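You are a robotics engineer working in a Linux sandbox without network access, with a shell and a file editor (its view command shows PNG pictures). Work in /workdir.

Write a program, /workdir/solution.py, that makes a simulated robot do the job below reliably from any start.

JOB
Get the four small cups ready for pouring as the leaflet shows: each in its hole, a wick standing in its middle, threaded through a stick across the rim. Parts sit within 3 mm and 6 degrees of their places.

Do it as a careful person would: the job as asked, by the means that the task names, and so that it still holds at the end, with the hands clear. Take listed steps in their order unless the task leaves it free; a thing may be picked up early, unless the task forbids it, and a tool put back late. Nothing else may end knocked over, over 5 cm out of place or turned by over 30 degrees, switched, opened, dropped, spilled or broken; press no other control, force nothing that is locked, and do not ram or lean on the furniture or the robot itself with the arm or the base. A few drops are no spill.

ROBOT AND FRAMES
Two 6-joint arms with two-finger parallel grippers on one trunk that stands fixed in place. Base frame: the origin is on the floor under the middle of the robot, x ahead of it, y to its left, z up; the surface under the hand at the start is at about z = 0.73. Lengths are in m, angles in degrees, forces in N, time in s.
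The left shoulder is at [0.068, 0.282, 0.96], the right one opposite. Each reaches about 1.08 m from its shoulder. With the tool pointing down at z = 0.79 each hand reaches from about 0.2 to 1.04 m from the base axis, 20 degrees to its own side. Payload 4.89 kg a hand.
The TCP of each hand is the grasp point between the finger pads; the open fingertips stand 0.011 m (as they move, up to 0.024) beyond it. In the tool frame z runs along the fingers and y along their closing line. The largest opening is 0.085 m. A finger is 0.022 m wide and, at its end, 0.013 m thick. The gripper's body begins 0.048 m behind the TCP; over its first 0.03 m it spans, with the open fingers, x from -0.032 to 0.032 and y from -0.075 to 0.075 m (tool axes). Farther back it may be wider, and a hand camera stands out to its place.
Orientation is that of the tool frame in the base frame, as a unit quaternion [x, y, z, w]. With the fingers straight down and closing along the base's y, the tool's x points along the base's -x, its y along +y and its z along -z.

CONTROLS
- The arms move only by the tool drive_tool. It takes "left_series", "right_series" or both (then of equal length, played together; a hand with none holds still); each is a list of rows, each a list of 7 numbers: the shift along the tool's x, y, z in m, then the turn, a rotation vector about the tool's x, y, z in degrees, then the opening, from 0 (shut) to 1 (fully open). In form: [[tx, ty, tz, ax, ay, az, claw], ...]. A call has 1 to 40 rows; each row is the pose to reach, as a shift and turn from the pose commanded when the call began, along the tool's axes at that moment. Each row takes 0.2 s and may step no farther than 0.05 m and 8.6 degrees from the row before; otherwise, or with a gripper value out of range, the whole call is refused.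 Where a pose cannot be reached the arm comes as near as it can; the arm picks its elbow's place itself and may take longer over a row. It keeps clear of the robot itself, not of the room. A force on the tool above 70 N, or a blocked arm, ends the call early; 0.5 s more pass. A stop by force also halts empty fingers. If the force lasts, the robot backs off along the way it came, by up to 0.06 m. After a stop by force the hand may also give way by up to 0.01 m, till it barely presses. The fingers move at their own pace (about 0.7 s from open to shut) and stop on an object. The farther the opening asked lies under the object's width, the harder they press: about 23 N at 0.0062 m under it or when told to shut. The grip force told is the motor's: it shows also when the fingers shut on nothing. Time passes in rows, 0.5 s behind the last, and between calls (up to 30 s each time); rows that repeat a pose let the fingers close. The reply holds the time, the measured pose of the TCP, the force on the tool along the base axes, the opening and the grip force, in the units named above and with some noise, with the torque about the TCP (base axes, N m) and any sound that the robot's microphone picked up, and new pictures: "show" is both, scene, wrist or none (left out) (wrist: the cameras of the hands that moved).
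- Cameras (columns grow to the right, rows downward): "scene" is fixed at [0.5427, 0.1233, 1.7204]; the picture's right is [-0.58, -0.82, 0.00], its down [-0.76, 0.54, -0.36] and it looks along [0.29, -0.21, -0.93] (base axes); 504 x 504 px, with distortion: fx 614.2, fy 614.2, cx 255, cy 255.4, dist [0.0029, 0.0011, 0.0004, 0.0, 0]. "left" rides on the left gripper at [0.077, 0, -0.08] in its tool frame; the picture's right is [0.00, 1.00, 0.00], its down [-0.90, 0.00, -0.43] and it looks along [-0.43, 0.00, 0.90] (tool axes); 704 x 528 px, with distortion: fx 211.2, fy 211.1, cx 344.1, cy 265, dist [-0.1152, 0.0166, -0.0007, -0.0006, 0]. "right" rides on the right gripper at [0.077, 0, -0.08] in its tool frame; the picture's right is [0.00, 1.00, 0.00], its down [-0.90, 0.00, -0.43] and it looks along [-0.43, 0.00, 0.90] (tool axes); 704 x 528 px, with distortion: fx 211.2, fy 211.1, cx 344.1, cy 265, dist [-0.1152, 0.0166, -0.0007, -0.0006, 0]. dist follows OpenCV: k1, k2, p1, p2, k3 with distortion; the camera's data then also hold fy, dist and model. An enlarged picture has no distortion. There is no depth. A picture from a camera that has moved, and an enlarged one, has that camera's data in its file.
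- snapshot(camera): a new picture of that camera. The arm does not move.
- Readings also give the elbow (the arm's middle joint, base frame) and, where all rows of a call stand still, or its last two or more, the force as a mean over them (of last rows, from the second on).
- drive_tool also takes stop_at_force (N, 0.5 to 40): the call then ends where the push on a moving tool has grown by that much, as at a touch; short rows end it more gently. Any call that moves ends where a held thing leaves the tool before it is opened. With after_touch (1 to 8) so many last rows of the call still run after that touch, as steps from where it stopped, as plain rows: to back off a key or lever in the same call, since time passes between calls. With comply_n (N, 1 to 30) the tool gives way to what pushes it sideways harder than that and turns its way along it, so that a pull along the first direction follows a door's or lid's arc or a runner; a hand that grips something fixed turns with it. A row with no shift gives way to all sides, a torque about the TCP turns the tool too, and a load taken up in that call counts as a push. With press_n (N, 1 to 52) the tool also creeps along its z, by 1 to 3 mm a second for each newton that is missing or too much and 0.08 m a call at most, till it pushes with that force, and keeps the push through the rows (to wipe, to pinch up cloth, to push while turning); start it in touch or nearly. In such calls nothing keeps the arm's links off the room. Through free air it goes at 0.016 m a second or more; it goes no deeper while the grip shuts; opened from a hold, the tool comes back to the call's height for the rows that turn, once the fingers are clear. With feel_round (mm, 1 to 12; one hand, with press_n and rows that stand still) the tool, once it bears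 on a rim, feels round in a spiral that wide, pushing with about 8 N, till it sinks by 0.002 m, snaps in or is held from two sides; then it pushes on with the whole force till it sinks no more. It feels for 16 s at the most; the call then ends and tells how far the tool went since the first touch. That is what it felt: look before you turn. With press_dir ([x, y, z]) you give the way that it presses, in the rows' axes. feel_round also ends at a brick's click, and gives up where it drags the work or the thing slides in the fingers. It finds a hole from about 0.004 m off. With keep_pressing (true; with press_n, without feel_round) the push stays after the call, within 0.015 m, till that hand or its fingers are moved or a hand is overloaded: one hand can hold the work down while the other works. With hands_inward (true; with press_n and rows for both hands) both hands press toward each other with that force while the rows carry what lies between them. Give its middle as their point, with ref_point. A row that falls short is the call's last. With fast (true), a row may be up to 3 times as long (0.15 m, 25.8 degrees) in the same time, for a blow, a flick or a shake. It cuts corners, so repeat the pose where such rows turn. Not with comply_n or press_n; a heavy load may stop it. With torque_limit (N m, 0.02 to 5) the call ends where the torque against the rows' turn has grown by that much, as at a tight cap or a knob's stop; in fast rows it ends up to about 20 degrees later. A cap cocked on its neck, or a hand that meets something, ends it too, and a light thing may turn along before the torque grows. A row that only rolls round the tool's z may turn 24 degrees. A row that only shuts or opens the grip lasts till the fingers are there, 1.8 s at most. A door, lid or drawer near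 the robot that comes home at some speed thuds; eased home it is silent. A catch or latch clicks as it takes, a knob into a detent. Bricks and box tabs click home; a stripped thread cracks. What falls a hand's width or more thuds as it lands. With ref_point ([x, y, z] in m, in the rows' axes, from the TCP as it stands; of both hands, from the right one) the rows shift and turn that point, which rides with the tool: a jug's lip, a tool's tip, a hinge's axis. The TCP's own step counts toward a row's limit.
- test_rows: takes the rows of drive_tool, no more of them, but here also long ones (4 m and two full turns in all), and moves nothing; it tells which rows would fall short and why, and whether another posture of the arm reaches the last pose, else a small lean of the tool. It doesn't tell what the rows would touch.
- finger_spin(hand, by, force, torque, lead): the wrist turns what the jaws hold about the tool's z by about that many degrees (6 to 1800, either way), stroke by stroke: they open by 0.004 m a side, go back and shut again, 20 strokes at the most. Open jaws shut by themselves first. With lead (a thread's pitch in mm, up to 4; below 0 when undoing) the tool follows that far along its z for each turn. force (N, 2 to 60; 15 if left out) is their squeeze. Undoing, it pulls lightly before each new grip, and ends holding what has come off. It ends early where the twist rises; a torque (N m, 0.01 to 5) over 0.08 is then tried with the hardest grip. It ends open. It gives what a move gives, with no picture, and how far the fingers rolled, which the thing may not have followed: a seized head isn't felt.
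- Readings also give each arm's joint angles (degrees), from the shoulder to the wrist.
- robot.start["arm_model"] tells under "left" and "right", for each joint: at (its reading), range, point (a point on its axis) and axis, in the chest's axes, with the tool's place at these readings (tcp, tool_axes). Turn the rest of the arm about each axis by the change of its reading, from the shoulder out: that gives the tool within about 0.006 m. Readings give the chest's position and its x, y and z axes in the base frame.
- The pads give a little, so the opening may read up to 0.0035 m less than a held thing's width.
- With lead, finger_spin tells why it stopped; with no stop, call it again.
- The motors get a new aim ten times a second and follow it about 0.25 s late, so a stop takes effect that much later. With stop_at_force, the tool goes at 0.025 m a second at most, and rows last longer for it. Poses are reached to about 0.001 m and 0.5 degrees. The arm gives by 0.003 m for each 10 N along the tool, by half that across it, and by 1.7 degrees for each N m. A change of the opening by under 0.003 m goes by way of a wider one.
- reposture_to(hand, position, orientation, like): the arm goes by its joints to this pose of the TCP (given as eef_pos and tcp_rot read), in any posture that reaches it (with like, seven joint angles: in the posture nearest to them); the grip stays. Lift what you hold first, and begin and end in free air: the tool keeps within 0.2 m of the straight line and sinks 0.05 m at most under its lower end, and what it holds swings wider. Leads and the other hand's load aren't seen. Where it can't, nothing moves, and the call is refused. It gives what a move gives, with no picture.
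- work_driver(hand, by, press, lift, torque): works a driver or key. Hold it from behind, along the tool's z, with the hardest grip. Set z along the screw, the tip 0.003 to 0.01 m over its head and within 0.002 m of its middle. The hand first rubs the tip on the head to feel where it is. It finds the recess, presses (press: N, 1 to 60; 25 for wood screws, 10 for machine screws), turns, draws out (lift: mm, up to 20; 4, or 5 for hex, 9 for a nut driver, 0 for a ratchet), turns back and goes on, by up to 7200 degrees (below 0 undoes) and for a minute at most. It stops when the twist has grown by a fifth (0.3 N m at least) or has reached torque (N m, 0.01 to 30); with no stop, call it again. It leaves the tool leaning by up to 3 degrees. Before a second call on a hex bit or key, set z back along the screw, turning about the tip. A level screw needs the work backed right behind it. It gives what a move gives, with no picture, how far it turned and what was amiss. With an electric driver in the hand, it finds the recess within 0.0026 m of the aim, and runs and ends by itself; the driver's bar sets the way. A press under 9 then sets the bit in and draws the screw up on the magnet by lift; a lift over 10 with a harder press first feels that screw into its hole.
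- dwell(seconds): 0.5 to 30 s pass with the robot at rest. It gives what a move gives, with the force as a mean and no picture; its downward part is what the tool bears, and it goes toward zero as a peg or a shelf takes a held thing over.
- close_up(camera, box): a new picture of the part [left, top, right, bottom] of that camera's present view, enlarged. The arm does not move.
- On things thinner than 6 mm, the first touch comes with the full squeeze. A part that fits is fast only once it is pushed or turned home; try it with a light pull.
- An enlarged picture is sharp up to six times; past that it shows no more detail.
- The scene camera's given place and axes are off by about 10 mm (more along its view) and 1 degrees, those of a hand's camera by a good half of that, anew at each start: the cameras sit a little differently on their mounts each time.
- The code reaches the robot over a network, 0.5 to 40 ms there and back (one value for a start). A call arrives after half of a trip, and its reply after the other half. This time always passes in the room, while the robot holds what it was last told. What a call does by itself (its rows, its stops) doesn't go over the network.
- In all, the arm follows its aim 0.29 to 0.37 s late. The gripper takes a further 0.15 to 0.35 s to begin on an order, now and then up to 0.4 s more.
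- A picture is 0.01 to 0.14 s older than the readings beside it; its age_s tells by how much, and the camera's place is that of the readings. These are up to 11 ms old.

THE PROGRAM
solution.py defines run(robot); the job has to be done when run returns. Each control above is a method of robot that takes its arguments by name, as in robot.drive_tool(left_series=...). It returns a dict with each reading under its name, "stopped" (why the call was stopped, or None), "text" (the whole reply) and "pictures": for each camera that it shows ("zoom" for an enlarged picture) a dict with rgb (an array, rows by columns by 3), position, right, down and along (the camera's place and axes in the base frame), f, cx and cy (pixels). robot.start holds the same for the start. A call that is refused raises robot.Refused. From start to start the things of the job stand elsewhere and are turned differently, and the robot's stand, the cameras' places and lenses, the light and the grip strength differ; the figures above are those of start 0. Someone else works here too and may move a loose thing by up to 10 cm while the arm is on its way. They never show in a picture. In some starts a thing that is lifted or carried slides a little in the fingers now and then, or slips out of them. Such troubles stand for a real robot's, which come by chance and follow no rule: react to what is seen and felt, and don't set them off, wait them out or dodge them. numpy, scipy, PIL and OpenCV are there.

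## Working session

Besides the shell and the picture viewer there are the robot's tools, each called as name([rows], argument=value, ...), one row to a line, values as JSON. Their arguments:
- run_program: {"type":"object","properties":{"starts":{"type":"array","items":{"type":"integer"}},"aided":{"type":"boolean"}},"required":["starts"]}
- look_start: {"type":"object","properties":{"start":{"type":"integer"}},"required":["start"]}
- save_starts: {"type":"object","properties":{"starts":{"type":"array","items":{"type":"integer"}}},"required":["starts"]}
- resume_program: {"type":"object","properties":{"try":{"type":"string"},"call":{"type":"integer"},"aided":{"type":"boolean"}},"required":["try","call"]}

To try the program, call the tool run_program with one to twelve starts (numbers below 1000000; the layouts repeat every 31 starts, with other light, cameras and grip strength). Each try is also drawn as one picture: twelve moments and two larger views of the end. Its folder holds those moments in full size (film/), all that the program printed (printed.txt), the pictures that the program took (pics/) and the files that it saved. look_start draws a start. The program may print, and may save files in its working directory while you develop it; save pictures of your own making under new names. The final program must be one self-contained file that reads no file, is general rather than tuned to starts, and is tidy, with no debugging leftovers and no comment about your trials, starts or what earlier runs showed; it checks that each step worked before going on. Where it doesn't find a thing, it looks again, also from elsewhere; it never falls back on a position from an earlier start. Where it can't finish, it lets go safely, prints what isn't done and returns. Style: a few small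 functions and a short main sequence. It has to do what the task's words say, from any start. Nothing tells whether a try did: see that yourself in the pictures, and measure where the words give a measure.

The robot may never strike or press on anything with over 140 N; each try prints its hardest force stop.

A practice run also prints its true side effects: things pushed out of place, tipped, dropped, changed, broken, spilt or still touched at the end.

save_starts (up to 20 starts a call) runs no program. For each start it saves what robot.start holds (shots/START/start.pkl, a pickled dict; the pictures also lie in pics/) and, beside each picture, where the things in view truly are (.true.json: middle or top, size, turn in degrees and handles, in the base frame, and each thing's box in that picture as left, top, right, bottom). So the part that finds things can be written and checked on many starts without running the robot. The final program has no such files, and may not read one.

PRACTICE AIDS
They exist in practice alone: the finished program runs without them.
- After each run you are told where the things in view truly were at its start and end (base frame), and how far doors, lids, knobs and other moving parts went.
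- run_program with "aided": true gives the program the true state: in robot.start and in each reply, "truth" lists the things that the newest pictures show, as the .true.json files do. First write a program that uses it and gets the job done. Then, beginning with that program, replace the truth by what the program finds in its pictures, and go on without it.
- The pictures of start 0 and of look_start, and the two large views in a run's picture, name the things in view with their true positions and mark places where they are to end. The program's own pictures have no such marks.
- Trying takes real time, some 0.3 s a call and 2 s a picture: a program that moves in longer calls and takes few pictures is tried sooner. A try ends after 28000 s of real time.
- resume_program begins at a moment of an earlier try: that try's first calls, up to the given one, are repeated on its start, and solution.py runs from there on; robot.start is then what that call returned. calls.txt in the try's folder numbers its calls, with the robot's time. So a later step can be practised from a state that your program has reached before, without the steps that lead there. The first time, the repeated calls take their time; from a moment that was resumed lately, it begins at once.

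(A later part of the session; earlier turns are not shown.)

```bash
cd /workdir; cat src/30_things.py
```

```text
# ---------------------------------------------------------------- the things

def rim_edges(points, outward, eye):
    """Level edges, with their normals across the line of sight."""
    normals = unit(np.cross(points - eye, np.cross(UP, outward)))
    return points, normals * np.sign(eye[2] - points[:, 2:])


def tube_edges(points, tangents, radius, eye):
    """Both flanks of a round tube."""
    normals = unit(np.cross(points - eye, tangents))
    return np.r_[points + radius * normals, points - radius * normals], np.r_[normals, -normals]


def rounded_outline(half_x, half_y, radius, z, spacing):
    """Points along a level rectangle with round corners, and the outward direction at each."""
    corners, outward = ring(radius, z, 4 * max(int(radius / spacing * 1.6), 1))
    parts = [(corners + np.sign(outward) * [half_x - radius, half_y - radius, 0], outward)]
    for (x, y), length, out in (((1, 0), half_y, half_x), ((0, 1), half_x, half_y)):
        count = round(2 * (length - radius) / spacing)
        along = (np.arange(count)[:, None] - (count - 1) / 2) * spacing
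        for normal in np.array([[x, y, 0.0], [-x, -y, 0.0]]):
            parts.append((along * [y, x, 0] + out * normal + z * UP, np.ones_like(along) * normal))
    return joined(*parts)


def joined(*parts):
    return tuple(map(np.concatenate, zip(*parts)))


def chosen(part, keep):
    return part[0][keep], part[1][keep]


def faces(part, eye):
    """Which points of an outline have their outer side towards the eye."""
    return np.sum((eye - part[0]) * part[1], axis=1) > 0


def outside(*excesses):
    """The signed distance to a solid, given how far points exceed each of its half sizes."""
    beyond = np.sqrt(sum(np.maximum(excess, 0) ** 2 for excess in excesses))
    return beyond + np.minimum(functools.reduce(np.maximum, excesses), 0)


def box_distance(points, half_x, half_y, low, high):
    x, y, z = points.T
    return outside(np.abs(x) - half_x, np.abs(y) - half_y, np.maximum(low - z, z - high))


def cone_distance(points, low_radius, high_radius, height):
    x, y, z = points.T
    radius = low_radius + (high_radius - low_radius) * np.clip(z / height, 0, 1)
    return outside(np.sqrt(x ** 2 + y ** 2) - radius, np.maximum(-z, z - height))


Grip = namedtuple("Grip", "tool opening squeeze cost")
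ALL_ROUND = yaws(0, 360, 15)


def both_ways(*angles):
    return sorted({sign * angle for angle in angles for sign in (1, -1)}, key=abs)


def pivot(height, angle):
    """A turn about the closing line of fingers that hold a thing at a height."""
    return shift(z=height) @ turn(y=angle) @ shift(z=-height)


def tip_grip(point, swing, opening, squeeze, cost, pose=np.eye(4)):
    """A grip that brings the lowest part of the fingertips to a point, for a thing at a pose."""
    tool = tool_frame(0, swing)
    lowest = np.array([0.011 * np.sign(swing), 0, fingertip(opening)])
    return Grip(inverse(pose) @ placed(tool, point - apply(tool, lowest)), opening, squeeze, cost)


class Thing:
    """A rigid thing. In its own frame it has edges(eye), distance(points) and points on its hull.

    A loose thing also has grips, the spins that leave it looking the same, the attitudes in which it rests,
    the jolts by which it may have shifted, the rise of its place over the bottom of a hole, and the heights over
    its place (stops) at which it is looked at, at which it is aimed for the last time, and down to which it is lowered.
    """
    tint, slack, held_slack = None, FREE, (0.01, 0.01, 0.01, 0.1, 0.1, 0.1)
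    doubtful, plain, anchor, jolts = 0.4, 0.62, np.eye(4), [np.eye(4)]

    def __init__(self, pose=None):
        self.pose, self.examined = pose, False

    @property
    def position(self):
        return self.pose[:3, 3]

    @property
    def body(self):
        return apply(self.pose, self.hull)

    @property
    def middle(self):
        return self.body.mean(axis=0)

    @property
    def jolted(self):
        return [self.pose @ self.anchor @ jolt @ inverse(self.anchor) for jolt in self.jolts]

    def clearance(self, points):
        return self.distance((points - self.position) @ self.pose[:3, :3])

    def overlaps(self, points):
        """Whether it shares any ground with the hull of some points, as seen from above."""
        hulls = [cv2.convexHull(np.float32(1000 * corners[:, :2])) for corners in (self.body, points)]
        return cv2.intersectConvexConvex(*hulls)[0] > 0


class Holder(Thing):
    """The origin is the middle of its top; the row of holes runs along y."""
    name, tint, slack, doubtful = "holder", (1.0, -0.8, 0.0), LEVEL, 0.3
    half, height, hole_radius, hole_depth = (0.043, 0.168), 0.028, 0.0271, 0.0199
    holes = [shift(y=0.083 * k) for k in (1.5, 0.5, -0.5, -1.5)]
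    hull = block(*half, -height, 0)

    def edges(self, eye):
        border = rounded_outline(*self.half, 0.012, 0, 0.006)
        points, outward = ring(self.hole_radius)
        holes = [(apply(hole, points), -outward) for hole in self.holes]
        return rim_edges(*joined(chosen(border, ~faces(border, eye)), *holes), eye)

    def distance(self, points):
        return box_distance(points, *self.half, -self.height, 0)


class Board(Thing):
    """The origin is the middle of its top; it carries two rails."""
    name, tint = "board", (-1.0, 0.0, 1.0)
    half, height = (0.105, 0.305), 0.009
    rails = [shift(0, -0.213), shift(0, -0.267)]
    rail_size = (0.088, 0.003, 0, 0.012)

    def edges(self, eye):
        return rim_edges(*rounded_outline(self.half[0] - 0.001, self.half[1] - 0.001, 0.012, 0, 0.008), eye)

    def distance(self, points):
        return np.min([box_distance(points, *self.half, -self.height, 0)]
                      + [box_distance(points - rail[:3, 3], *self.rail_size) for rail in self.rails], axis=0)


class Leaflet(Thing):
    """The origin is the middle of its lower edge; it leans back towards x."""
    name, tint = "leaflet", (-0.3, 0.0, 1.0)
    half_width, length, lean = 0.21, 0.31, turn(y=30)
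    hull = apply(lean, block(0.002, half_width, 0, length))

    def edges(self, eye):
        along, upward = np.linspace(-self.half_width, self.half_width, 50), np.linspace(0, 0.09, 15)
        points = np.r_[np.outer(along, [0, 1, 0]), np.outer(upward, UP) + [0, self.half_width, 0],
                       np.outer(upward, UP) - [0, self.half_width, 0]]
        tangents = np.repeat([[0, -1, 0], [0, 0, -1], [0, 0, 1]], [50, 15, 15], axis=0)
        points = apply(self.lean, points)
        return points, unit(np.cross(points - eye, apply(self.lean, tangents)))

    def distance(self, points):
        points = apply(inverse(self.lean), points) - [0.06, 0, 0]
        return box_distance(points, 0.06, self.half_width, -0.06, self.length)


class Cup(Thing):
    """The origin is the middle of its foot; z points to the mouth."""
    height, foot_radius, wall_radius, rim_radius, bead, floor = 0.062, 0.0225, 0.0287, 0.0297, 0.0011, 0.005
    hull = np.r_[ring(foot_radius, 0, 16)[0], ring(rim_radius + bead, height, 16)[0]]
    spins, rise, stops, tolerance = ALL_ROUND, 0.0, (0.03, 0.005, -0.003), 0.002
    firm_width, narrowing = 0.0577, 1.0
    jolts = [pivot(0.062, angle) @ shift(z=slide) for angle in both_ways(0, 10, 22, 40) for slide in both_ways(0, 0.008)]
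    attitudes = [np.eye(4)] + [yaw @ turn(y=84) for yaw in yaws(0, 360, 30)]
    grips = [Grip(shift(z=0.062) @ tool_frame(0, swing), 0.073, 0.054, abs(swing) / 30)
             for swing in both_ways(0, 10, 20, 30)]
    grips += [Grip(shift(z=0.056) @ tool_frame(0, swing), 0.076, 0.0535, abs(swing) / 30)
              for swing in both_ways(38, 45, 60, 75, 90, 105, 115)]
    grips += [Grip(shift(z=height) @ tool_frame(0, swing), opening, squeeze, cost)
              for height, opening, squeeze, cost in ((0.04, 0.076, 0.051, 3), (0.02, 0.068, 0.0475, 3.8))
              for swing in both_ways(90, 105, 112, 120, 135)]
    grips += [Grip(shift(0.025, 0, 0.031) @ turn(y=-90) @ turn(z=side) @ turn(y=swing), 0.078, 0.0585, 4)
              for side in (90, -90) for swing in (0, 7.5)]

    def __init__(self, colour, pose=None):
        super().__init__(pose)
        self.colour, self.name = colour, colour + " cup"

    def outer_wall(self, eye):
        """The wall's two flanks, and which points of a ring lie on the side that is seen."""
        slope = (self.wall_radius - self.foot_radius) / self.height
        spread = np.arccos(np.clip((self.foot_radius + slope * eye[2]) / np.hypot(*eye[:2]), -1, 1))
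        angles = np.repeat(np.arctan2(eye[1], eye[0]) + spread * np.array([-1, 1]), 14)
        outward, z = np.c_[np.cos(angles), np.sin(angles), 0 * angles], np.tile(np.linspace(0.002, 0.056, 14), 2)
        flanks = outward * (self.foot_radius + slope * z[:, None]) + np.outer(z, UP), unit(outward - slope * UP)
        return chosen(flanks, np.full(28, 0.3 < spread < 2.8)), ring(1)[1] @ unit(eye * [1, 1, 0]) > np.cos(spread)

    def through_mouth(self, points, eye):
        """How far from the axis the lines of sight to points pass the mouth."""
        if eye[2] <= self.height:
            return np.full(len(points), np.inf)
        crossing = points + (eye - points) * (self.height - points[:, 2:]) / (eye[2] - points[:, 2:])
        return np.hypot(*crossing[:, :2].T)

    def edges(self, eye):
        flanks, front = self.outer_wall(eye)
        wall = joined(flanks, chosen(rim_edges(*ring(self.foot_radius), eye), front | (eye[2] < 0)))
        points, outward = ring(self.rim_radius, self.height - self.bead)
        rim = tube_edges(points, np.cross(UP, outward), self.bead, eye)
        points, normals = joined(chosen(wall, self.through_mouth(wall[0], eye) > self.rim_radius + 2 * self.bead),
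                                 chosen(rim, np.tile(front | (eye[2] > self.height), 2)))
        return points * [1, self.narrowing, 1], normals

    def distance(self, points):
        return cone_distance(points, self.foot_radius, self.rim_radius + self.bead / 2, self.height)

    @property
    def mouth(self):
        return apply(self.pose, ring(self.rim_radius - self.bead, self.height)[0])


class CupPaint(Cup):
    """The coloured part of a cup alone."""
    tint = (1.0,)

    def edges(self, eye):
        flanks, front = self.outer_wall(eye)
        foot = rim_edges(*ring(self.foot_radius), eye)
        lip = rim_edges(*ring(self.rim_radius, self.height - 2 * self.bead), eye)
        return joined(flanks, chosen((foot[0], foot[1] * -np.sign(foot[1][:, 2:])), front),
                      chosen((lip[0], lip[1] * np.sign(lip[1][:, 2:])), front))


class Wick(Thing):
    """The origin is the middle of its tab's underside; z runs along the stem."""
    name, slack, held_slack = "wick", (0.01, 0.01, 0.002, 0.1, 0.1, 0.1), (0.001, 0.001, 0.001, 0.03, 0.03, 0.03)
    length, radius, tab_radius = 0.09, 0.00125, 0.0088
    hull = np.r_[ring(tab_radius, 0, 8)[0], ring(radius, length / 2, 4)[0], ring(radius, length, 4)[0]]
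    spins, rise, stops, tolerance = ALL_ROUND, Cup.floor, (0.066, 0.004, -0.007), 0.0018
    attitudes = [np.eye(4)] + [yaw @ turn(y=94.8) for yaw in yaws(0, 360, 30)]
    jolts = [pivot(0.075, angle) @ shift(z=-slide)
             for angle in both_ways(0, 3, 6, 10, 14, 19, 25) for slide in (0, 0.005, 0.01, 0.015, 0.02)]
    grips = [Grip(shift(z=0.09) @ tool_frame(0, swing), 0.018, 0.0, abs(swing) / 30)
             for swing in (0, 10, -10, 20, 28, 36)]
    grips += [tip_grip(np.array([along, 0, 0.0003]), swing, 0.013, 0.0, 2 + 10 * along, shift(z=0.0088) @ turn(y=94.8))
              for along in (0.074, 0.05, 0.035) for swing in (-57, -49, -41, -20, 0)]
    grips += [tip_grip(np.array([0.019, 0, 0.004]), swing, 0.011, 0.0, 4, shift(z=0.0088) @ turn(y=94.8))
              for swing in both_ways(0, 15, 30)]

    def edges(self, eye):
        stem = tube_edges(np.outer(np.linspace(0.008, self.length - 0.002, 36), UP), UP, self.radius, eye)
        sight = unit(self.length * UP - eye)
        onward = np.tile(unit(UP - sight[2] * sight), (4, 1))
        tip = (self.length - self.radius) * UP + self.radius * onward, onward
        return joined(stem, tip, rim_edges(*ring(self.tab_radius, 0.0005, 32), eye))

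    def distance(self, points):
        return np.minimum(cone_distance(points, self.radius, self.radius, self.length),
                          cone_distance(points, self.tab_radius, self.tab_radius, 0.001))


class Tab(Wick):
    """The foot of a wick alone."""

    def edges(self, eye):
        return rim_edges(*ring(self.tab_radius, 0.0005, 32), eye)


class Stick(Thing):
    """The origin is the middle of its hole; x runs along it and z is up."""
    name, doubtful, plain, held_slack, drags = "stick", 0.5, 0.75, (0.01, 0.01, 0.0002, 0.1, 0.1, 0.1), 0
    half, thickness, hole_radius = (0.0503, 0.009), 0.003, 0.0026
    hull = np.r_[rounded_outline(*half, half[1], -thickness / 2, 0.005)[0],
                 rounded_outline(*half, half[1], thickness / 2, 0.005)[0]]
    top = rounded_outline(*half, half[1], thickness / 2, 0.0025)
    underside = np.concatenate([rounded_outline(half_x, half_y, half_y, -0.0015, 0.0007)[0]
                                for half_x, half_y in (half, (0.0463, 0.005))])
    spins, rise, stops, tolerance = [np.eye(4), turn(z=180)], Cup.height + thickness / 2, (0.046, 0.037, 0.0), 0.0026
    jolts = [shift(x=slide) @ turn(y=angle)
             for angle in both_ways(0, 14) for slide in both_ways(0, 0.006, 0.012, 0.018, 0.025)]
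    attitudes = [turn(z=yaw) for yaw in (0, 30, -30, 60, -60, 90)]
    grips = [tip_grip(np.array([along, 0, -depth]), swing, opening, 0.012,
                      abs(swing) / 20 + abs(along) / 0.025 + (0.004 - depth) * 100 + (0.028 - opening) * 60)
             for along in both_ways(0, 0.01, 0.02, 0.03, 0.038) for swing in both_ways(0, 8, 16, 24, 32)
             for depth in (0.004, 0.0015) for opening in (0.028, 0.023)]
    presses = [tip_grip(np.array([across, 0, 0.0015]), swing, 0.04, 0.04, 0)
               for swing in both_ways(0, 12, 24) for across in both_ways(0, 0.003, 0.006)]

    def edges(self, eye):
        points, outward = ring(self.hole_radius, self.thickness / 2, 20)
        return rim_edges(*joined(self.top, (points, -outward)), eye)

    def distance(self, points):
        return box_distance(points, *self.half, -self.thickness / 2, self.thickness / 2)


class LitStick(Stick):
    """A stick that lies in the light, and so is paler than what is round it."""
    tint = (1.0, 0.0, 0.0)
```

```bash
cd /workdir; cat src/20_view.py src/40_find.py; cat tp.py ev.sh dev.py
```

```text
# ---------------------------------------------------------------- pictures

class View:
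    """An undistorted picture from a hand's camera, with the tool's pose at that moment."""

    def __init__(self, picture, hand, tool):
        self.hand, self.tool = hand, tool
        self.focal, self.centre = picture["f"], np.array([picture["cx"], picture["cy"]])
        rgb = picture["rgb"].astype(np.float32)
        self.image = cv2.GaussianBlur(rgb / np.float32(np.percentile(rgb, 70) + 1), (0, 0), 0.7)
        self.hidden_below = np.full(rgb.shape[:2], np.inf, np.float32)
        self.hidden_below[3:-3, 3:-3] = 0
        for part in finger_parts(hand.width):
            self.hide(apply(tool, part), 0.001 if hand.calibrated else 0.008)

    @property
    def camera(self):
        return self.tool @ CAMERA_MOUNT @ self.hand.mount_error

    @property
    def eye(self):
        return self.camera[:3, 3]

    @property
    def clear(self):
        return np.uint8(self.hidden_below == 0)

    def pixels(self, points):
        seen = apply(inverse(self.camera), points)
        return seen[..., :2] / np.maximum(seen[..., 2:], 0.01) * self.focal + self.centre

    def points_at(self, pixels, z):
        """The points on a level plane that are seen at some pixels."""
        sights = np.insert((pixels - self.centre) / self.focal, 2, 1, axis=-1) @ self.camera[:3, :3].T
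        return self.eye + sights * (z - self.eye[2]) / np.minimum(sights[..., 2:], -0.1)

    def pixel_size(self, points):
        return apply(inverse(self.camera), points)[..., 2] / self.focal

    def outline(self, points):
        return cv2.convexHull(np.clip(self.pixels(points), -5000, 5000).round().astype(np.int32))

    def hide(self, corners, margin, window=None):
        """Leave out of account what a convex body covers below its top, but for a window in it."""
        grown = (corners[:, None] + block(margin, margin, -margin, margin)).reshape(-1, 3)
        cover = cv2.fillConvexPoly(np.zeros_like(self.hidden_below), self.outline(grown), corners[:, 2].max())
        if window is not None:
            cv2.fillConvexPoly(cover, self.outline(window), 0)
        self.hidden_below = np.maximum(self.hidden_below, cover)

    def sees(self, points):
        column, row = np.clip(self.pixels(points).round(), 0, np.array(self.image.shape[1::-1]) - 1).astype(int).T
        return points[..., 2] > self.hidden_below[row, column].T

    def colours(self, pixels):
        """The colours at a two-dimensional array of pixels."""
        found = cv2.remap(self.image, pixels.astype(np.float32), None, cv2.INTER_LINEAR,
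                          borderMode=cv2.BORDER_REPLICATE)
        return found.reshape(*pixels.shape[:2], -1)

    def onto_level(self, points, z):
        """Where the lines of sight through points meet a level plane."""
        sight = points - self.eye
        return self.eye + sight * (z - self.eye[2]) / sight[..., 2:]

    def with_image(self, image):
        other = copy.copy(self)
        other.image = image
        return other


def saturated(contrast):
    return contrast ** 2 / (contrast ** 2 + 0.06 ** 2)


def find_edges(view, thing, pose, reach):
    """Look across each edge of a thing for the picture's edge, about as far as reach.

    A thing's tint asks for edges whose inside holds more of that colour mix; without one, any edge will do.
    Gives the points, their normals, the offsets found, the edges' strengths and the pixel size.
    """
    points, normals = thing.edges(apply(inverse(pose), view.eye))
    points, normals = apply(pose, points), normals @ pose[:3, :3].T
    seen = view.sees(points)
    points, normals = points[seen], normals[seen]
    if not len(points):
        return points, normals, np.zeros(0), np.zeros(0), np.zeros(0)
    pixel = view.pixel_size(points)
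    steps, reach = np.linspace(-3, 3, 37), np.maximum(reach, pixel)
    middle = view.pixels(points)[:, None]
    across = (view.pixels(points + 1e-4 * normals)[:, None] - middle) / 1e-4
    line = middle + across * (reach[:, None] * steps)[..., None]
    span = across * np.maximum(1.1 * pixel, reach / 8)[:, None, None]
    inner, outer = view.colours(line - span), view.colours(line + span)
    if thing.tint is None:
        contrast = np.linalg.norm(inner - outer, axis=2) / np.sqrt(3)
    else:
        contrast = np.maximum((inner - outer) @ np.array(thing.tint), 0)
    contrast = contrast / (0.3 + 0.7 * inner.mean(axis=(1, 2)))[:, None]
    before, here, after = contrast[:, :-2], contrast[:, 1:-1], contrast[:, 2:]
    strength = saturated(here) * (here >= before) * (here >= after)
    best = np.arange(len(points)), np.argmax(strength * np.exp(-steps[1:-1] ** 2 / 2), axis=1)
    between = (before - after)[best] / np.minimum(2 * (before + after - 2 * here)[best], -1e-6)
    offsets = (steps[1:-1][best[1]] + np.clip(between, -0.5, 0.5) / 6) * reach
    return points, normals, offsets, strength[best], pixel


def robust_step(rows, offsets, strengths, pixel, reach, prior, slack):
    """The change that explains the offsets best, heeding no stray ones; slack ties it to a prior."""
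    change = np.zeros(rows.shape[1])
    scale, hold = np.maximum(reach / 2, pixel / 2), 1 / np.square(slack)
    for _ in range(4):
        weights = strengths / (1 + ((offsets - rows @ change) / scale) ** 2) / (2 * np.maximum(reach / 2, pixel)) ** 2
        change = np.linalg.solve(rows.T * weights @ rows + np.diag(hold), rows.T * weights @ offsets + hold * prior)
    return change


def motion_rows(points, normals, pivot):
    """How a small shift and a small turn about a pivot move edges along their normals."""
    return np.c_[normals, np.cross(points - pivot, normals)]


FREE = (0.02, 0.02, 0.02, 0.3, 0.3, 0.3)
LEVEL = (0.02, 0.02, 1e-6, 1e-6, 1e-6, 0.3)
UPRIGHT = (0.01, 0.01, 1e-4, 0.002, 0.002, 0.01)


def fit(thing, pose, views, reach, finest=0.0003, slack=FREE):
    """Draw a pose onto the edges in the views, looking ever less far for them; slack counts at the thing's anchor."""
    total, anchor = np.zeros(6), thing.anchor
    for distance in np.geomspace(reach, finest, 4 + int(2 * np.log2(reach / finest))):
        found = [find_edges(view, thing, pose, distance) for view in views]
        points, normals, offsets, strengths, pixel = map(np.concatenate, zip(*found))
        change = robust_step(motion_rows(points, normals, (pose @ anchor)[:3, 3]), offsets, strengths, pixel,
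                             distance, -total, slack)
        pose, total = nudged(pose @ anchor, change) @ inverse(anchor), total + change
    return pose


def support(thing, pose, views):
    """The share of a thing's edges in view that the pictures bear out, and the number of those edges."""
    found = [find_edges(view, thing, pose, 0.0005) for view in views]
    _, _, offsets, strengths, pixel = map(np.concatenate, zip(*found))
    borne_out = strengths * np.exp(-(offsets / np.maximum(0.0006, pixel)) ** 2)
    return borne_out.sum() / max(len(offsets), 40), len(offsets)


class Area:
    """A level grid of cells about a centre; rows run along x and columns along y."""

    def __init__(self, centre, half, step):
        self.centre, self.half, self.step = np.array(centre), half, step
        self.corner = self.centre - [*half, 0]
        self.shape = [int(2 * length / step) + 1 for length in half]

    def raised(self, rise, step=0.002):
        return Area(self.centre + rise * UP, self.half, step)

    def resample(self, view, image, rise=0.0):
        """An image of a view as seen from straight above, with zeros where the view shows nothing."""
        lens = np.array([[view.focal, 0, view.centre[0]], [0, view.focal, view.centre[1]], [0, 0, 1]])
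        cells = np.c_[[0, self.step, 0, 0], [self.step, 0, 0, 0], [*self.corner + rise * UP, 1]]
        return cv2.warpPerspective(image, lens @ inverse(view.camera)[:3] @ cells, self.shape[::-1],
                                   flags=cv2.INTER_LINEAR | cv2.WARP_INVERSE_MAP)

    def peaks(self, scores, count, spacing):
        """The cells and positions of the highest scores, no two nearer than spacing."""
        scores, found, gap = scores.copy(), [], int(spacing / self.step)
        for _ in range(count):
            row, column = np.unravel_index(np.argmax(scores), scores.shape)
            found.append(((row, column), self.corner + self.step * np.array([row, column, 0])))
            scores[max(row - gap, 0):row + gap + 1, max(column - gap, 0):column + gap + 1] = -np.inf
        return found


def match_outline(view, thing, area, attitudes, count):
    """The likeliest poses of a thing, from sliding its outline over the view as seen from above."""
    plan = cv2.GaussianBlur(area.resample(view, view.image @ np.float32(thing.tint)), (0, 0), 1.2)
    slopes = np.stack(np.gradient(plan)) * cv2.erode(area.resample(view, view.clear), np.ones((9, 9)))
    slopes /= np.linalg.norm(slopes, axis=0) + 0.012
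    maps = []
    for attitude in attitudes:
        pose = shift(*area.centre) @ attitude
        points, normals = thing.edges(apply(inverse(pose), view.eye))
        on_plan = view.onto_level(apply(pose, points), area.centre[2])
        inward = unit(view.onto_level(apply(pose, points - 1e-4 * normals), area.centre[2]) - on_plan)
        cells = np.round((on_plan - area.centre)[:, :2] / area.step).astype(int)
        size = np.abs(cells).max(axis=0)
        kernels = np.zeros((2, *(2 * size + 1)), np.float32)
        for axis in (0, 1):
            np.add.at(kernels[axis], tuple((cells + size).T), inward[:, axis] / len(cells))
        maps.append(sum(cv2.filter2D(slopes[axis], -1, kernels[axis], borderType=cv2.BORDER_CONSTANT)
                        for axis in (0, 1)))
    best = np.argmax(maps, axis=0)
    return [shift(*position) @ attitudes[best[cell]]
            for cell, position in area.peaks(np.max(maps, axis=0), count, 0.02)]


def calibrate(hand, holder, views, doubt=0.008):
    """Find how the hand's camera really sits on its mount, from views of the holder's holes."""
    pose, total = holder.pose, np.zeros(12)
    slack = (0.02, 0.02, 0.02, 1e-6, 1e-6, 0.1, 0.01, 0.01, 0.01, 0.02, 0.02, 0.02)
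    for reach in np.geomspace(doubt, 0.0003, 14):
        found = []
        for view in views:
            points, normals, *rest = find_edges(view, holder, pose, reach)
            of_camera = motion_rows(points, normals, view.eye) @ np.kron(np.eye(2), view.camera[:3, :3])
            found.append((np.c_[motion_rows(points, normals, pose[:3, 3]), -of_camera], *rest))
        change = robust_step(*map(np.concatenate, zip(*found)), reach, -total, slack)
        pose, total = nudged(pose, change[:6]), total + change
        hand.mount_error = hand.mount_error @ nudged(np.eye(4), change[6:])
    return pose


# ---------------------------------------------------------------- finding the things

CUP_HUES = {"orange": (29, 11, 0.64), "green": (84, 19, 0.42), "blue": (192, 22, 0.42), "yellow": (51, 11, 0.45)}


def best_fit(thing, starts, views, reach, enough=1.0, **options):
    """Of the fits from several starts the one with the most evidence, as (supported share, pose)."""
    most, best = -np.inf, (0.0, None)
    for start in starts:
        pose = fit(thing, start, views, reach, **options)
        share, count = support(thing, pose, views)
        evidence = (share - 0.3) * max(count, 40)
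        if evidence > most:
            most, best = evidence, (share, pose)
        if best[0] > enough:
            break
    return best


def coincide(thing, other):
    return type(thing) is type(other) and np.mean(other.clearance(thing.body) < 0.005) > 0.3


def distinct(kind, candidates, least):
    """Things at the well supported poses among (support, pose) pairs; no two fill the same room."""
    things = []
    for share, pose in sorted(candidates, key=lambda pair: -pair[0]):
        thing = kind(pose)
        if share > least and not any(coincide(thing, other) for other in things):
            things.append(thing)
    return things


def painted(view, colour):
    """The view with an image of how much each pixel looks like the paint of a cup."""
    middle, spread, least = CUP_HUES[colour]
    hue, saturation, value = cv2.split(cv2.cvtColor(view.image, cv2.COLOR_RGB2HSV))
    likeness = np.exp(-((hue - middle) / spread) ** 4) * np.clip((saturation - least) / 0.16 + 0.5, 0, 1)
    return view.with_image(cv2.GaussianBlur(likeness * (value > 0.15), (0, 0), 1.0))


def find_cup(colour, views, area):
    """The cup of a colour, standing or lying, in a list that is empty if it is not seen."""
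    paints, area = [painted(view, colour) for view in views], area.raised(Cup.height / 2)
    plans = [cv2.GaussianBlur(area.resample(view, view.image), (0, 0), 0.012 / area.step) for view in paints]
    attitudes = Cup.attitudes + [turn(y=180)]
    for cell, position in area.peaks(sum(plans), 3, 0.04):
        telling = np.argsort([-plan[cell] for plan in plans])[:5]
        starts = [shift(*position) @ attitude @ shift(z=-Cup.height / 2) for attitude in attitudes]
        share, pose = best_fit(CupPaint(colour), starts, [paints[k] for k in telling], 0.012, 0.65, finest=0.001)
        if share > 0.22:
            return [Cup(colour, fit(Cup(colour), pose, [views[k] for k in telling], 0.001))]
    return []


def check_guess(bench, thing, guess, view, views, found, rises):
    """The fits in all views that a guess from one view leads to at several heights, unless it is among those found."""
    share, guess = best_fit(thing, [guess], [view], 0.003, finest=0.001, slack=LEVEL)
    known = any(other > 0.5 and np.linalg.norm(np.subtract(*view.pixels(np.array([pose, guess])[:, :3, 3])))
                < 0.008 / view.pixel_size(guess[:3, 3]) for other, pose in found)
    if share < 0.35 or known:
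        return []
    thing.pose = guess
    starts = [placed(guess, view.onto_level(guess[:3, 3], guess[2, 3] + rise)) for rise in rises]
    return [best_fit(thing, starts, [bench.screened(other, thing) for other in views], 0.003, 0.65)]


def find_sticks(bench, views, area):
    """The known sticks and those that lie low, lean on the board's edge, or lie on the holder or its cups."""
    def sticks(least):
        return [stick for stick in distinct(Stick, found, least) if stick.body[:, 2].min() > area.centre[2] - 0.005]

    found = [(1.0, thing.pose) for thing in bench.things if isinstance(thing, Stick)]
    level, rolled = yaws(-90, 90, 5), [yaw @ turn(x=35) for yaw in yaws(0, 360, 6)]
    for attitudes, rise, spread in ((level, 0.01, 0.01), (rolled, 0.01, 0.01), (level, 0.06, 0.02)):
        for view in views:
            if len(sticks(0.68 if view is not views[0] else 0.55)) >= len(Holder.holes):
                return sticks(0.55)
            for guess in match_outline(view, LitStick(), area.raised(rise), attitudes, 5):
                found += check_guess(bench, LitStick(), guess, view, views, found, (0.0, -spread, spread))
    return sticks(0.55)


def stem_likeness(view, points, direction):
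    """How much a two-dimensional array of points looks like parts of thin stems that run in a direction."""
    across = 2.2 * Wick.radius * unit(np.cross(points - view.eye, direction))
    left, middle, right = (view.colours(view.pixels(points + side * across)) for side in (-1, 0, 1))
    return saturated(np.sqrt(np.maximum(np.mean((middle - left) * (middle - right), axis=2), 0))) * view.sees(points)


def find_wicks(views, area):
    """The wicks that stand on the table or the board."""
    wick, rises, shown = Wick(), np.linspace(0.015, Wick.length - 0.003, 16), 0
    for view in views:
        pixels = np.dstack(np.meshgrid(*map(np.arange, view.clear.shape[::-1])))
        image = np.float32(stem_likeness(view, view.points_at(pixels, area.centre[2] + wick.length / 2), UP))
        shown += np.sqrt(np.mean([area.resample(view, image, rise) for rise in rises], axis=0))
    looks = sum(area.resample(view, np.float32(view.clear), wick.length / 2) for view in views)
    candidates = [best_fit(wick, [shift(*position + rise * UP) for rise in (Board.height, 0)], views, 0.001, 0.55,
                           slack=(0.01, 0.01, 0.001, 0.03, 0.03, 0.03))
                  for _, position in area.peaks(shown / (looks + 1), 28, 0.012)]
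    return distinct(Wick, candidates, 0.45)


def thin_lines(view, z, count=24):
    """The straight lines in a view that look most like stems, each as two points on a level plane."""
    grey = np.uint8(np.clip(150 * view.image.mean(axis=2), 0, 255))
    lines = view.points_at(cv2.createLineSegmentDetector().detect(grey)[0].reshape(-1, 2, 2), z)
    across = Wick.radius * unit(np.cross(lines - view.eye, np.diff(lines, axis=1)))
    lines = np.r_[lines + across, lines - across]
    spans = np.diff(lines, axis=1)
    likeness = stem_likeness(view, np.linspace(lines[:, 0], lines[:, 1], 16, axis=1), spans).mean(axis=1)
    lengths = np.linalg.norm(spans[:, 0], axis=1)
    return lines[np.argsort(-likeness ** 2 * np.minimum(lengths, 0.04) * (lengths < 0.13))[:count]]


def guess_fallen_wicks(views, area, known, count=20):
    """Likely poses of wicks in any attitude, from thin lines that two views share; a few poses for each line."""
    lines, stems = [thin_lines(view, area.centre[2] + 0.03) for view in views], []
    for (view, own), (other, others) in itertools.combinations(zip(views, lines), 2):
        normals, sights = np.cross(others[:, 0] - other.eye, others[:, 1] - other.eye), own - view.eye
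        with np.errstate(all="ignore"):
            depths = normals @ (other.eye - view.eye) / (sights @ normals.T)
        stems.append((view.eye + sights[:, None] * depths.transpose(0, 2, 1)[..., None]).reshape(-1, 2, 3))
    stems = np.concatenate(stems)
    stems = stems[np.all(np.abs(stems - area.centre - 0.06 * UP) < [*area.half, 0.065], axis=(1, 2))]
    for thing in known:
        stems = stems[thing.clearance(stems.mean(axis=1)) > 0.005]
    ways = unit(np.diff(stems, axis=1))
    points = stems.mean(axis=1, keepdims=True) + ways * np.arange(-0.1, 0.1, 0.002)[:, None]
    likeness = sum(stem_likeness(view, points, ways) for view in views) / (sum(view.sees(points) for view in views) + 1)
    scores = cv2.filter2D(likeness, -1, np.repeat([[-1.5, 0, 1, 0, -1.5]], [8, 4, 41, 4, 8], axis=1))
    guesses = []
    for best in np.argsort(-scores.max(axis=1)):
        middle = points[best, scores[best].argmax()]
        if len(guesses) < count and all(np.linalg.norm(middle - other) > 0.008 for other, _ in guesses):
            guesses.append((middle, ways[best, 0]))
    return [[shift(*middle) @ pointing(sign * way) @ shift(z=slide - Wick.length / 2)
             for sign in (1, -1) for slide in (0, -0.008, 0.008)] for middle, way in guesses]


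def find_level(thing, lookouts, views, area):
    """The best supported pose of a big thing that stands level in an area, as (support, pose)."""
    starts = [pose for view in lookouts for pose in match_outline(view, thing, area, yaws(-45, 46, 2), 2)]
    return best_fit(thing, starts + [thing.pose] * (thing.pose is not None), views, 0.004, slack=LEVEL)
from dv import *
import json
def layout(i,seed=0):
    T={}
    for c in ['scene','left','right']:
        for t in json.load(open(f'shots/{i}/pics/000_{c}.true.json'))['things']: T[(t['name'],tuple(t['centre']))]=t
    T=list(T.values())
    b=Bench.__new__(Bench);b.hands=[FH('left'),FH('right')];b.stations=[{} for _ in range(4)];b.at_work=None;b.failed_grips=[];b.loose=[]
    h=[t for t in T if 'holder' in t['name']][0]['centre']
    b.holder=Holder(shift(*h[:2],0.767));b.board=Board(shift(h[0]+0.048,h[1]-0.015,0.739))
    b.hands[1].wall=h[1]-ROOM_TO_THE_RIGHT
    l=[t for t in T if 'leaflet' in t['name']]
    b.leaflet=Leaflet(shift(h[0]+0.235,h[1]+0.02,0.733)) if not l else Leaflet(shift(*l[0]['centre'][:2],0.733)@turn(z=l[0]['yaw']+90)@shift(x=-0.098))
    cols=list(np.random.RandomState(i+seed).permutation(CUP_ORDER))
    for t in T:
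        if 'paper cup' in t['name']: th=Cup(str(cols.pop()));c=0.031
        elif 'wick' in t['name']: th=Wick();c=0.045
        elif 'stick' in t['name']: th=Stick();c=0
        else: continue
        P=[shift(*t['centre'])@turn(*t['tilt']*np.array([np.cos(a),np.sin(a),0]))@turn(z=t['yaw'])@shift(z=-c) for a in np.radians(np.arange(0,360,3))]
        def score(p):
            B=apply(p,th.hull);s=abs(B[:,2].min()-t['foot_top_z'][0])+abs(B[:,2].max()-t['foot_top_z'][1]) if 'foot_top_z' in t and c==0 else 0
            return s+2*max(-b.over_ground(B),0)+abs(np.ptp(B[:,2])-t['size'][2])*(c==0)*0
        R=np.random.RandomState(seed*100+len(b.loose));N=(seed>0)*R.uniform(-1,1,3)
        th.pose=nudged(min(P,key=score),np.r_[N[:2]*0.001,0,0,0,N[2]*0.015]);th.examined=True;th.t=t;let_rest(b,th);b.loose.append(th)
    return b
def play(i,b=None):
    b=b or layout(i);out=[];t0=time.time()
    n=[sum(isinstance(t,k) for t in b.loose) for k in KINDS]
    for k,m in zip(KINDS,n):
        for _ in range(16):
            if 4-len(b.lacking(k))>=min(m,4-len(b.lacking(KINDS[max(KINDS.index(k)-1,0)])) if k is not Cup else m): break
            if k is not Cup:
                for j in b.lacking(KINDS[KINDS.index(k)-1]):
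                    kk=KINDS[KINDS.index(k)-1];x=Cup(CUP_ORDER[j]) if kk is Cup else Wick();x.pose=b.place_for(kk,j);b.stations[j][kk]=x
            p=next_plan(b,k)
            if p is None: out.append('NONE(%s)'%[(pp(t.pose)) for t in b.loose if isinstance(t,k)]);break
            if isinstance(p,Drag):
                w=(p.end-p.start)[:3,3];s=p.thing;out.append('DRAG(%s t%d %s)'%(p.hand.side[0],angle_between(s.pose[:3,2],UP),(w[:2]*1000).round()))
                d=(inverse(p.way[0])@p.way[-1])[:3,3]*[.45,.75,0]
                s.pose=placed(p.way[0]@shift(*d),np.r_[(p.way[0]@shift(*d))[:2,3],p.way[-1][2,3]]);s.drags+=1;continue
            ROOM=leeway(b,p.hand,p.thing,p.start,p.grip)
            p.thing.pose=p.goal;let_rest(b,p.thing) if p.station is None else 0
            out.append('%s%s%s:%.1f'%(type(p.thing).__name__[0],p.hand.side[0],'REL(%s)'%pp(p.goal) if p.station is None else p.station,p.cost)+('/%.1f'%(1000*ROOM) if k is Stick else ''))
            if p.station is not None: b.loose.remove(p.thing);b.stations[p.station][k]=p.thing
    print(i,n,'%.0fs'%(time.time()-t0),' '.join(out),flush=True)
if __name__=='__main__':
    for a in sys.argv[1:]: i,s=map(int,(a+'/0').split('/')[:2]);play(i,layout(i,s))
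#!/bin/bash
# only the events out of the ordinary
for r in "$@"; do echo "== $r"; grep -n "stop:\|text:\|False\|Looking\|Giving\|MOVED\|DRAG\|stock\|none\|Not done\|Error\|-> (\|^real" runs/$r/printed.txt | sed 's/ in-hand change/ ih/; s/; the commanded pose is now the//; s/stopped in row/row/' | cut -c1-175; done


# ================================================================ development wrapper
import pickle, time, traceback
np.set_printoptions(precision=1, suppress=True, linewidth=200)
_run = run
MOST_SETBACKS_IN_A_ROW = 4
DEV = dict(log=[], truth=[], bench=None, t0=time.time(), calls=0)
def pp(T): return '(%.1f %.1f %.1f y%.1f t%.1f)' % (*T[:3, 3] * 1000, heading(T[:3, 0]), angle_between(T[:3, 2], UP))
def true_of(thing):
    key = {Cup: 'paper cup', Wick: 'wick', Stick: 'stick', Holder: 'holder', Board: 'board', Leaflet: 'leaflet'}[type(thing)]
    c = apply(thing.pose, {Cup: 0.031, Wick: 0.045, Holder: -0.014}.get(type(thing), 0) * UP)
    T = [t for t in DEV['truth'] if key in t['name']]
    if not T: return ''
    t = min(T, key=lambda t: np.linalg.norm(c - t['centre']))
    return 'err %s true y%s t%s' % ((c - t['centre']) * 1000, t['yaw'], t['tilt'])
class Spy:
    def __init__(s, robot): s.robot = robot
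    def __getattr__(s, k): return getattr(s.robot, k)
    def close_up(s, **k):
        s.last = s.robot.close_up(**k)
        DEV['now'] = s.last.get('truth', [])
        DEV['truth'] = DEV['now'] + ([t for t in DEV['truth'] if not any(u['name'] == t['name'] and np.linalg.norm(np.subtract(u['centre'], t['centre'])) < 0.002 for u in DEV['now'])] if DEV.get('keep') else [])
        return s.last
    def drive_tool(s, **k):
        r = s.robot.drive_tool(**k); DEV['calls'] += 1; DEV['clock'] = r['clock']
        DEV['n'] = DEV.get('n', 0) + 1
        if r['stopped'] and 'changed by as much' not in str(r['stopped']):
            side = 'left' if 'left_series' in k else 'right'
            print('      stop:', str(r['stopped'])[:90], np.array(r[side + '_eef_pos']) * 1000, r[side + '_wrist_force'])
        if r['stopped']: DEV['touch'] = DEV['calls']
        extra = [l for l in r['text'].splitlines() if 'sound' in l.lower() or 'short' in l.lower() or 'reach' in l.lower()]
        if extra: print('      text:', ' | '.join(extra)[:200])
        return r
_photo = Hand.photograph
def photograph(s, points):
    v = _photo(s, points); DEV['calls'] += 1
    p = dict(s.robot.last['pictures']['zoom']); p['jpg'] = cv2.imencode('.png', p.pop('rgb'))[1]
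    v.index = len(DEV['log'])
    DEV['log'].append(dict(side=s.side, pic=p, tool=v.tool, width=s.width, truth=DEV['now'], mount=s.mount_error, call=DEV['calls'], name=''))
    return v
Hand.photograph = photograph
def traced(name, before=None, after=None):
    f = globals()[name]
    def g(*a, **k):
        if before: before(*a, **k)
        t = time.process_time(); r = f(*a, **k); DEV['dt'] = time.process_time() - t
        if after: after(r, *a, **k)
        return r
    globals()[name] = g
def _bf(r, thing, *a, **k): DEV['share'] = r[0]; DEV.setdefault('shares', []).append(r[0])
traced('best_fit', after=_bf)
def _rel(r, bench, thing, views, *a, **k):
    if not hasattr(views[0], 'index'): return
    held = any(h.load is thing for h in bench.hands)
    h = views[0].hand
    extra = ''
    if held:
        d = inverse(views[0].tool) @ thing.pose
        extra = ' in-hand change %s %s w%.1f' % ((d - h.load_in_tool)[:3, 3] * 1000, rotation_vector(d @ inverse(h.load_in_tool)), h.width * 1000)
    print('    see', 'held' if held else '', thing.name, [v.index for v in views], r, '/'.join('%.2f' % x for x in DEV.pop('shares')[-2:]), pp(thing.pose), true_of(thing) + extra)
    for v in views: DEV['log'][v.index].setdefault('fits', []).append((type(thing).__name__, thing.pose, getattr(thing, 'narrowing', 1)))
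traced('relocate', after=_rel)
traced('relocate_at', after=_rel)
traced('find_level', after=lambda r, thing, *a, **k: print('  level', type(thing).__name__, '%.2f' % r[0], pp(r[1])))
traced('find_holder', after=lambda r, b, *a: print('  holder %.2f' % DEV['share'], pp(b.holder.pose)))
traced('calibrate', after=lambda r, h, H, V, *a: print('  cal', h.side, pp(r), '%.2f' % support(H, r, V)[0], h.mount_error[:3, 3] * 1000, rotation_vector(h.mount_error)))
def _stock(r, b, views, area):
    print('  stock %.0fs' % DEV['dt'], 'views', views[0].index, 'call', DEV['calls'], 'missing', [b.missing(k) for k in KINDS])
    DEV['keep'] = False; DEV.pop('shares', 0)
traced('take_stock', after=_stock)
def _admit(b, things):
    for t in things:
        if not any(coincide(t, o) for o in b.things): print('    found', t.name, pp(t.pose), true_of(t))
traced('admit', before=_admit)
traced('sweep', before=lambda *a, **k: DEV.update(keep=True))
def _plan(p, b, kind):
    if p is None: print('  plan none %.0fs' % DEV['dt']); return
    if not p.thing.examined: return
    g = p.grip
    if isinstance(p, Drag): print('  DRAG', p.hand.side, pp(p.thing.pose), '->', pp(p.way[-1]), yaw_and_lean(p.start), 'call', DEV['calls']); return
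    y, l = yaw_and_lean(p.start @ g.tool); y2, l2 = yaw_and_lean(p.goal @ g.tool)
    print('  plan %.0fs c%.1f' % (DEV['dt'], p.cost), p.hand.side, p.thing.name, '->', p.station if p.station is not None else pp(p.goal), 'grip', g.tool[:3, 3] * 1000, 'open %.0f' % (g.opening * 1000), 'yaw/lean %.0f %.0f -> %.0f %.0f' % (y, np.linalg.norm(l), y2, np.linalg.norm(l2)), 'call', DEV['calls'])
traced('next_plan', after=_plan)
traced('pick', after=lambda r, b, p: print('    picked w%.1f f%.1f' % (p.hand.width * 1000, p.hand.reply[p.hand.side + '_gripper_force']), 'vs plan', (inverse(p.hand.load_in_tool) - p.grip.tool)[:3, 3] * 1000) if r else print('    MOVED before the pick'))
def _aim(r, *a): DEV['aim'] = r
traced('aim', after=_aim)
traced('release', before=lambda b, h: print('    release at', (h.pose - DEV.get('aim', h.pose))[:3, 3] * 1000, 'touch' if DEV.get('touch') == DEV['calls'] else 'no touch', 'call', DEV['calls']))
traced('sits_right', after=lambda r, b, t, i, tol: print('  => %s %d %s' % (t.name, i, r), (t.middle - b.place_for(Cup, i)[:3, 3])[:2] * 1000, 'new' if tol < 0.0028 else 'old'))
def run(robot):
    try:
        _run(Spy(robot))
    except Exception:
        traceback.print_exc(); print(traceback.format_exc())
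    for k in range(0, len(DEV['log']), 60): pickle.dump(DEV['log'][k:k + 60], open('log%d.pkl' % (k // 60 + 100), 'wb'))
    print('real %.0f cpu %.0f clock %.0f calls %d pictures %d' % (time.time() - DEV['t0'], time.process_time(), DEV['clock'], DEV['calls'], len(DEV['log'])))
```

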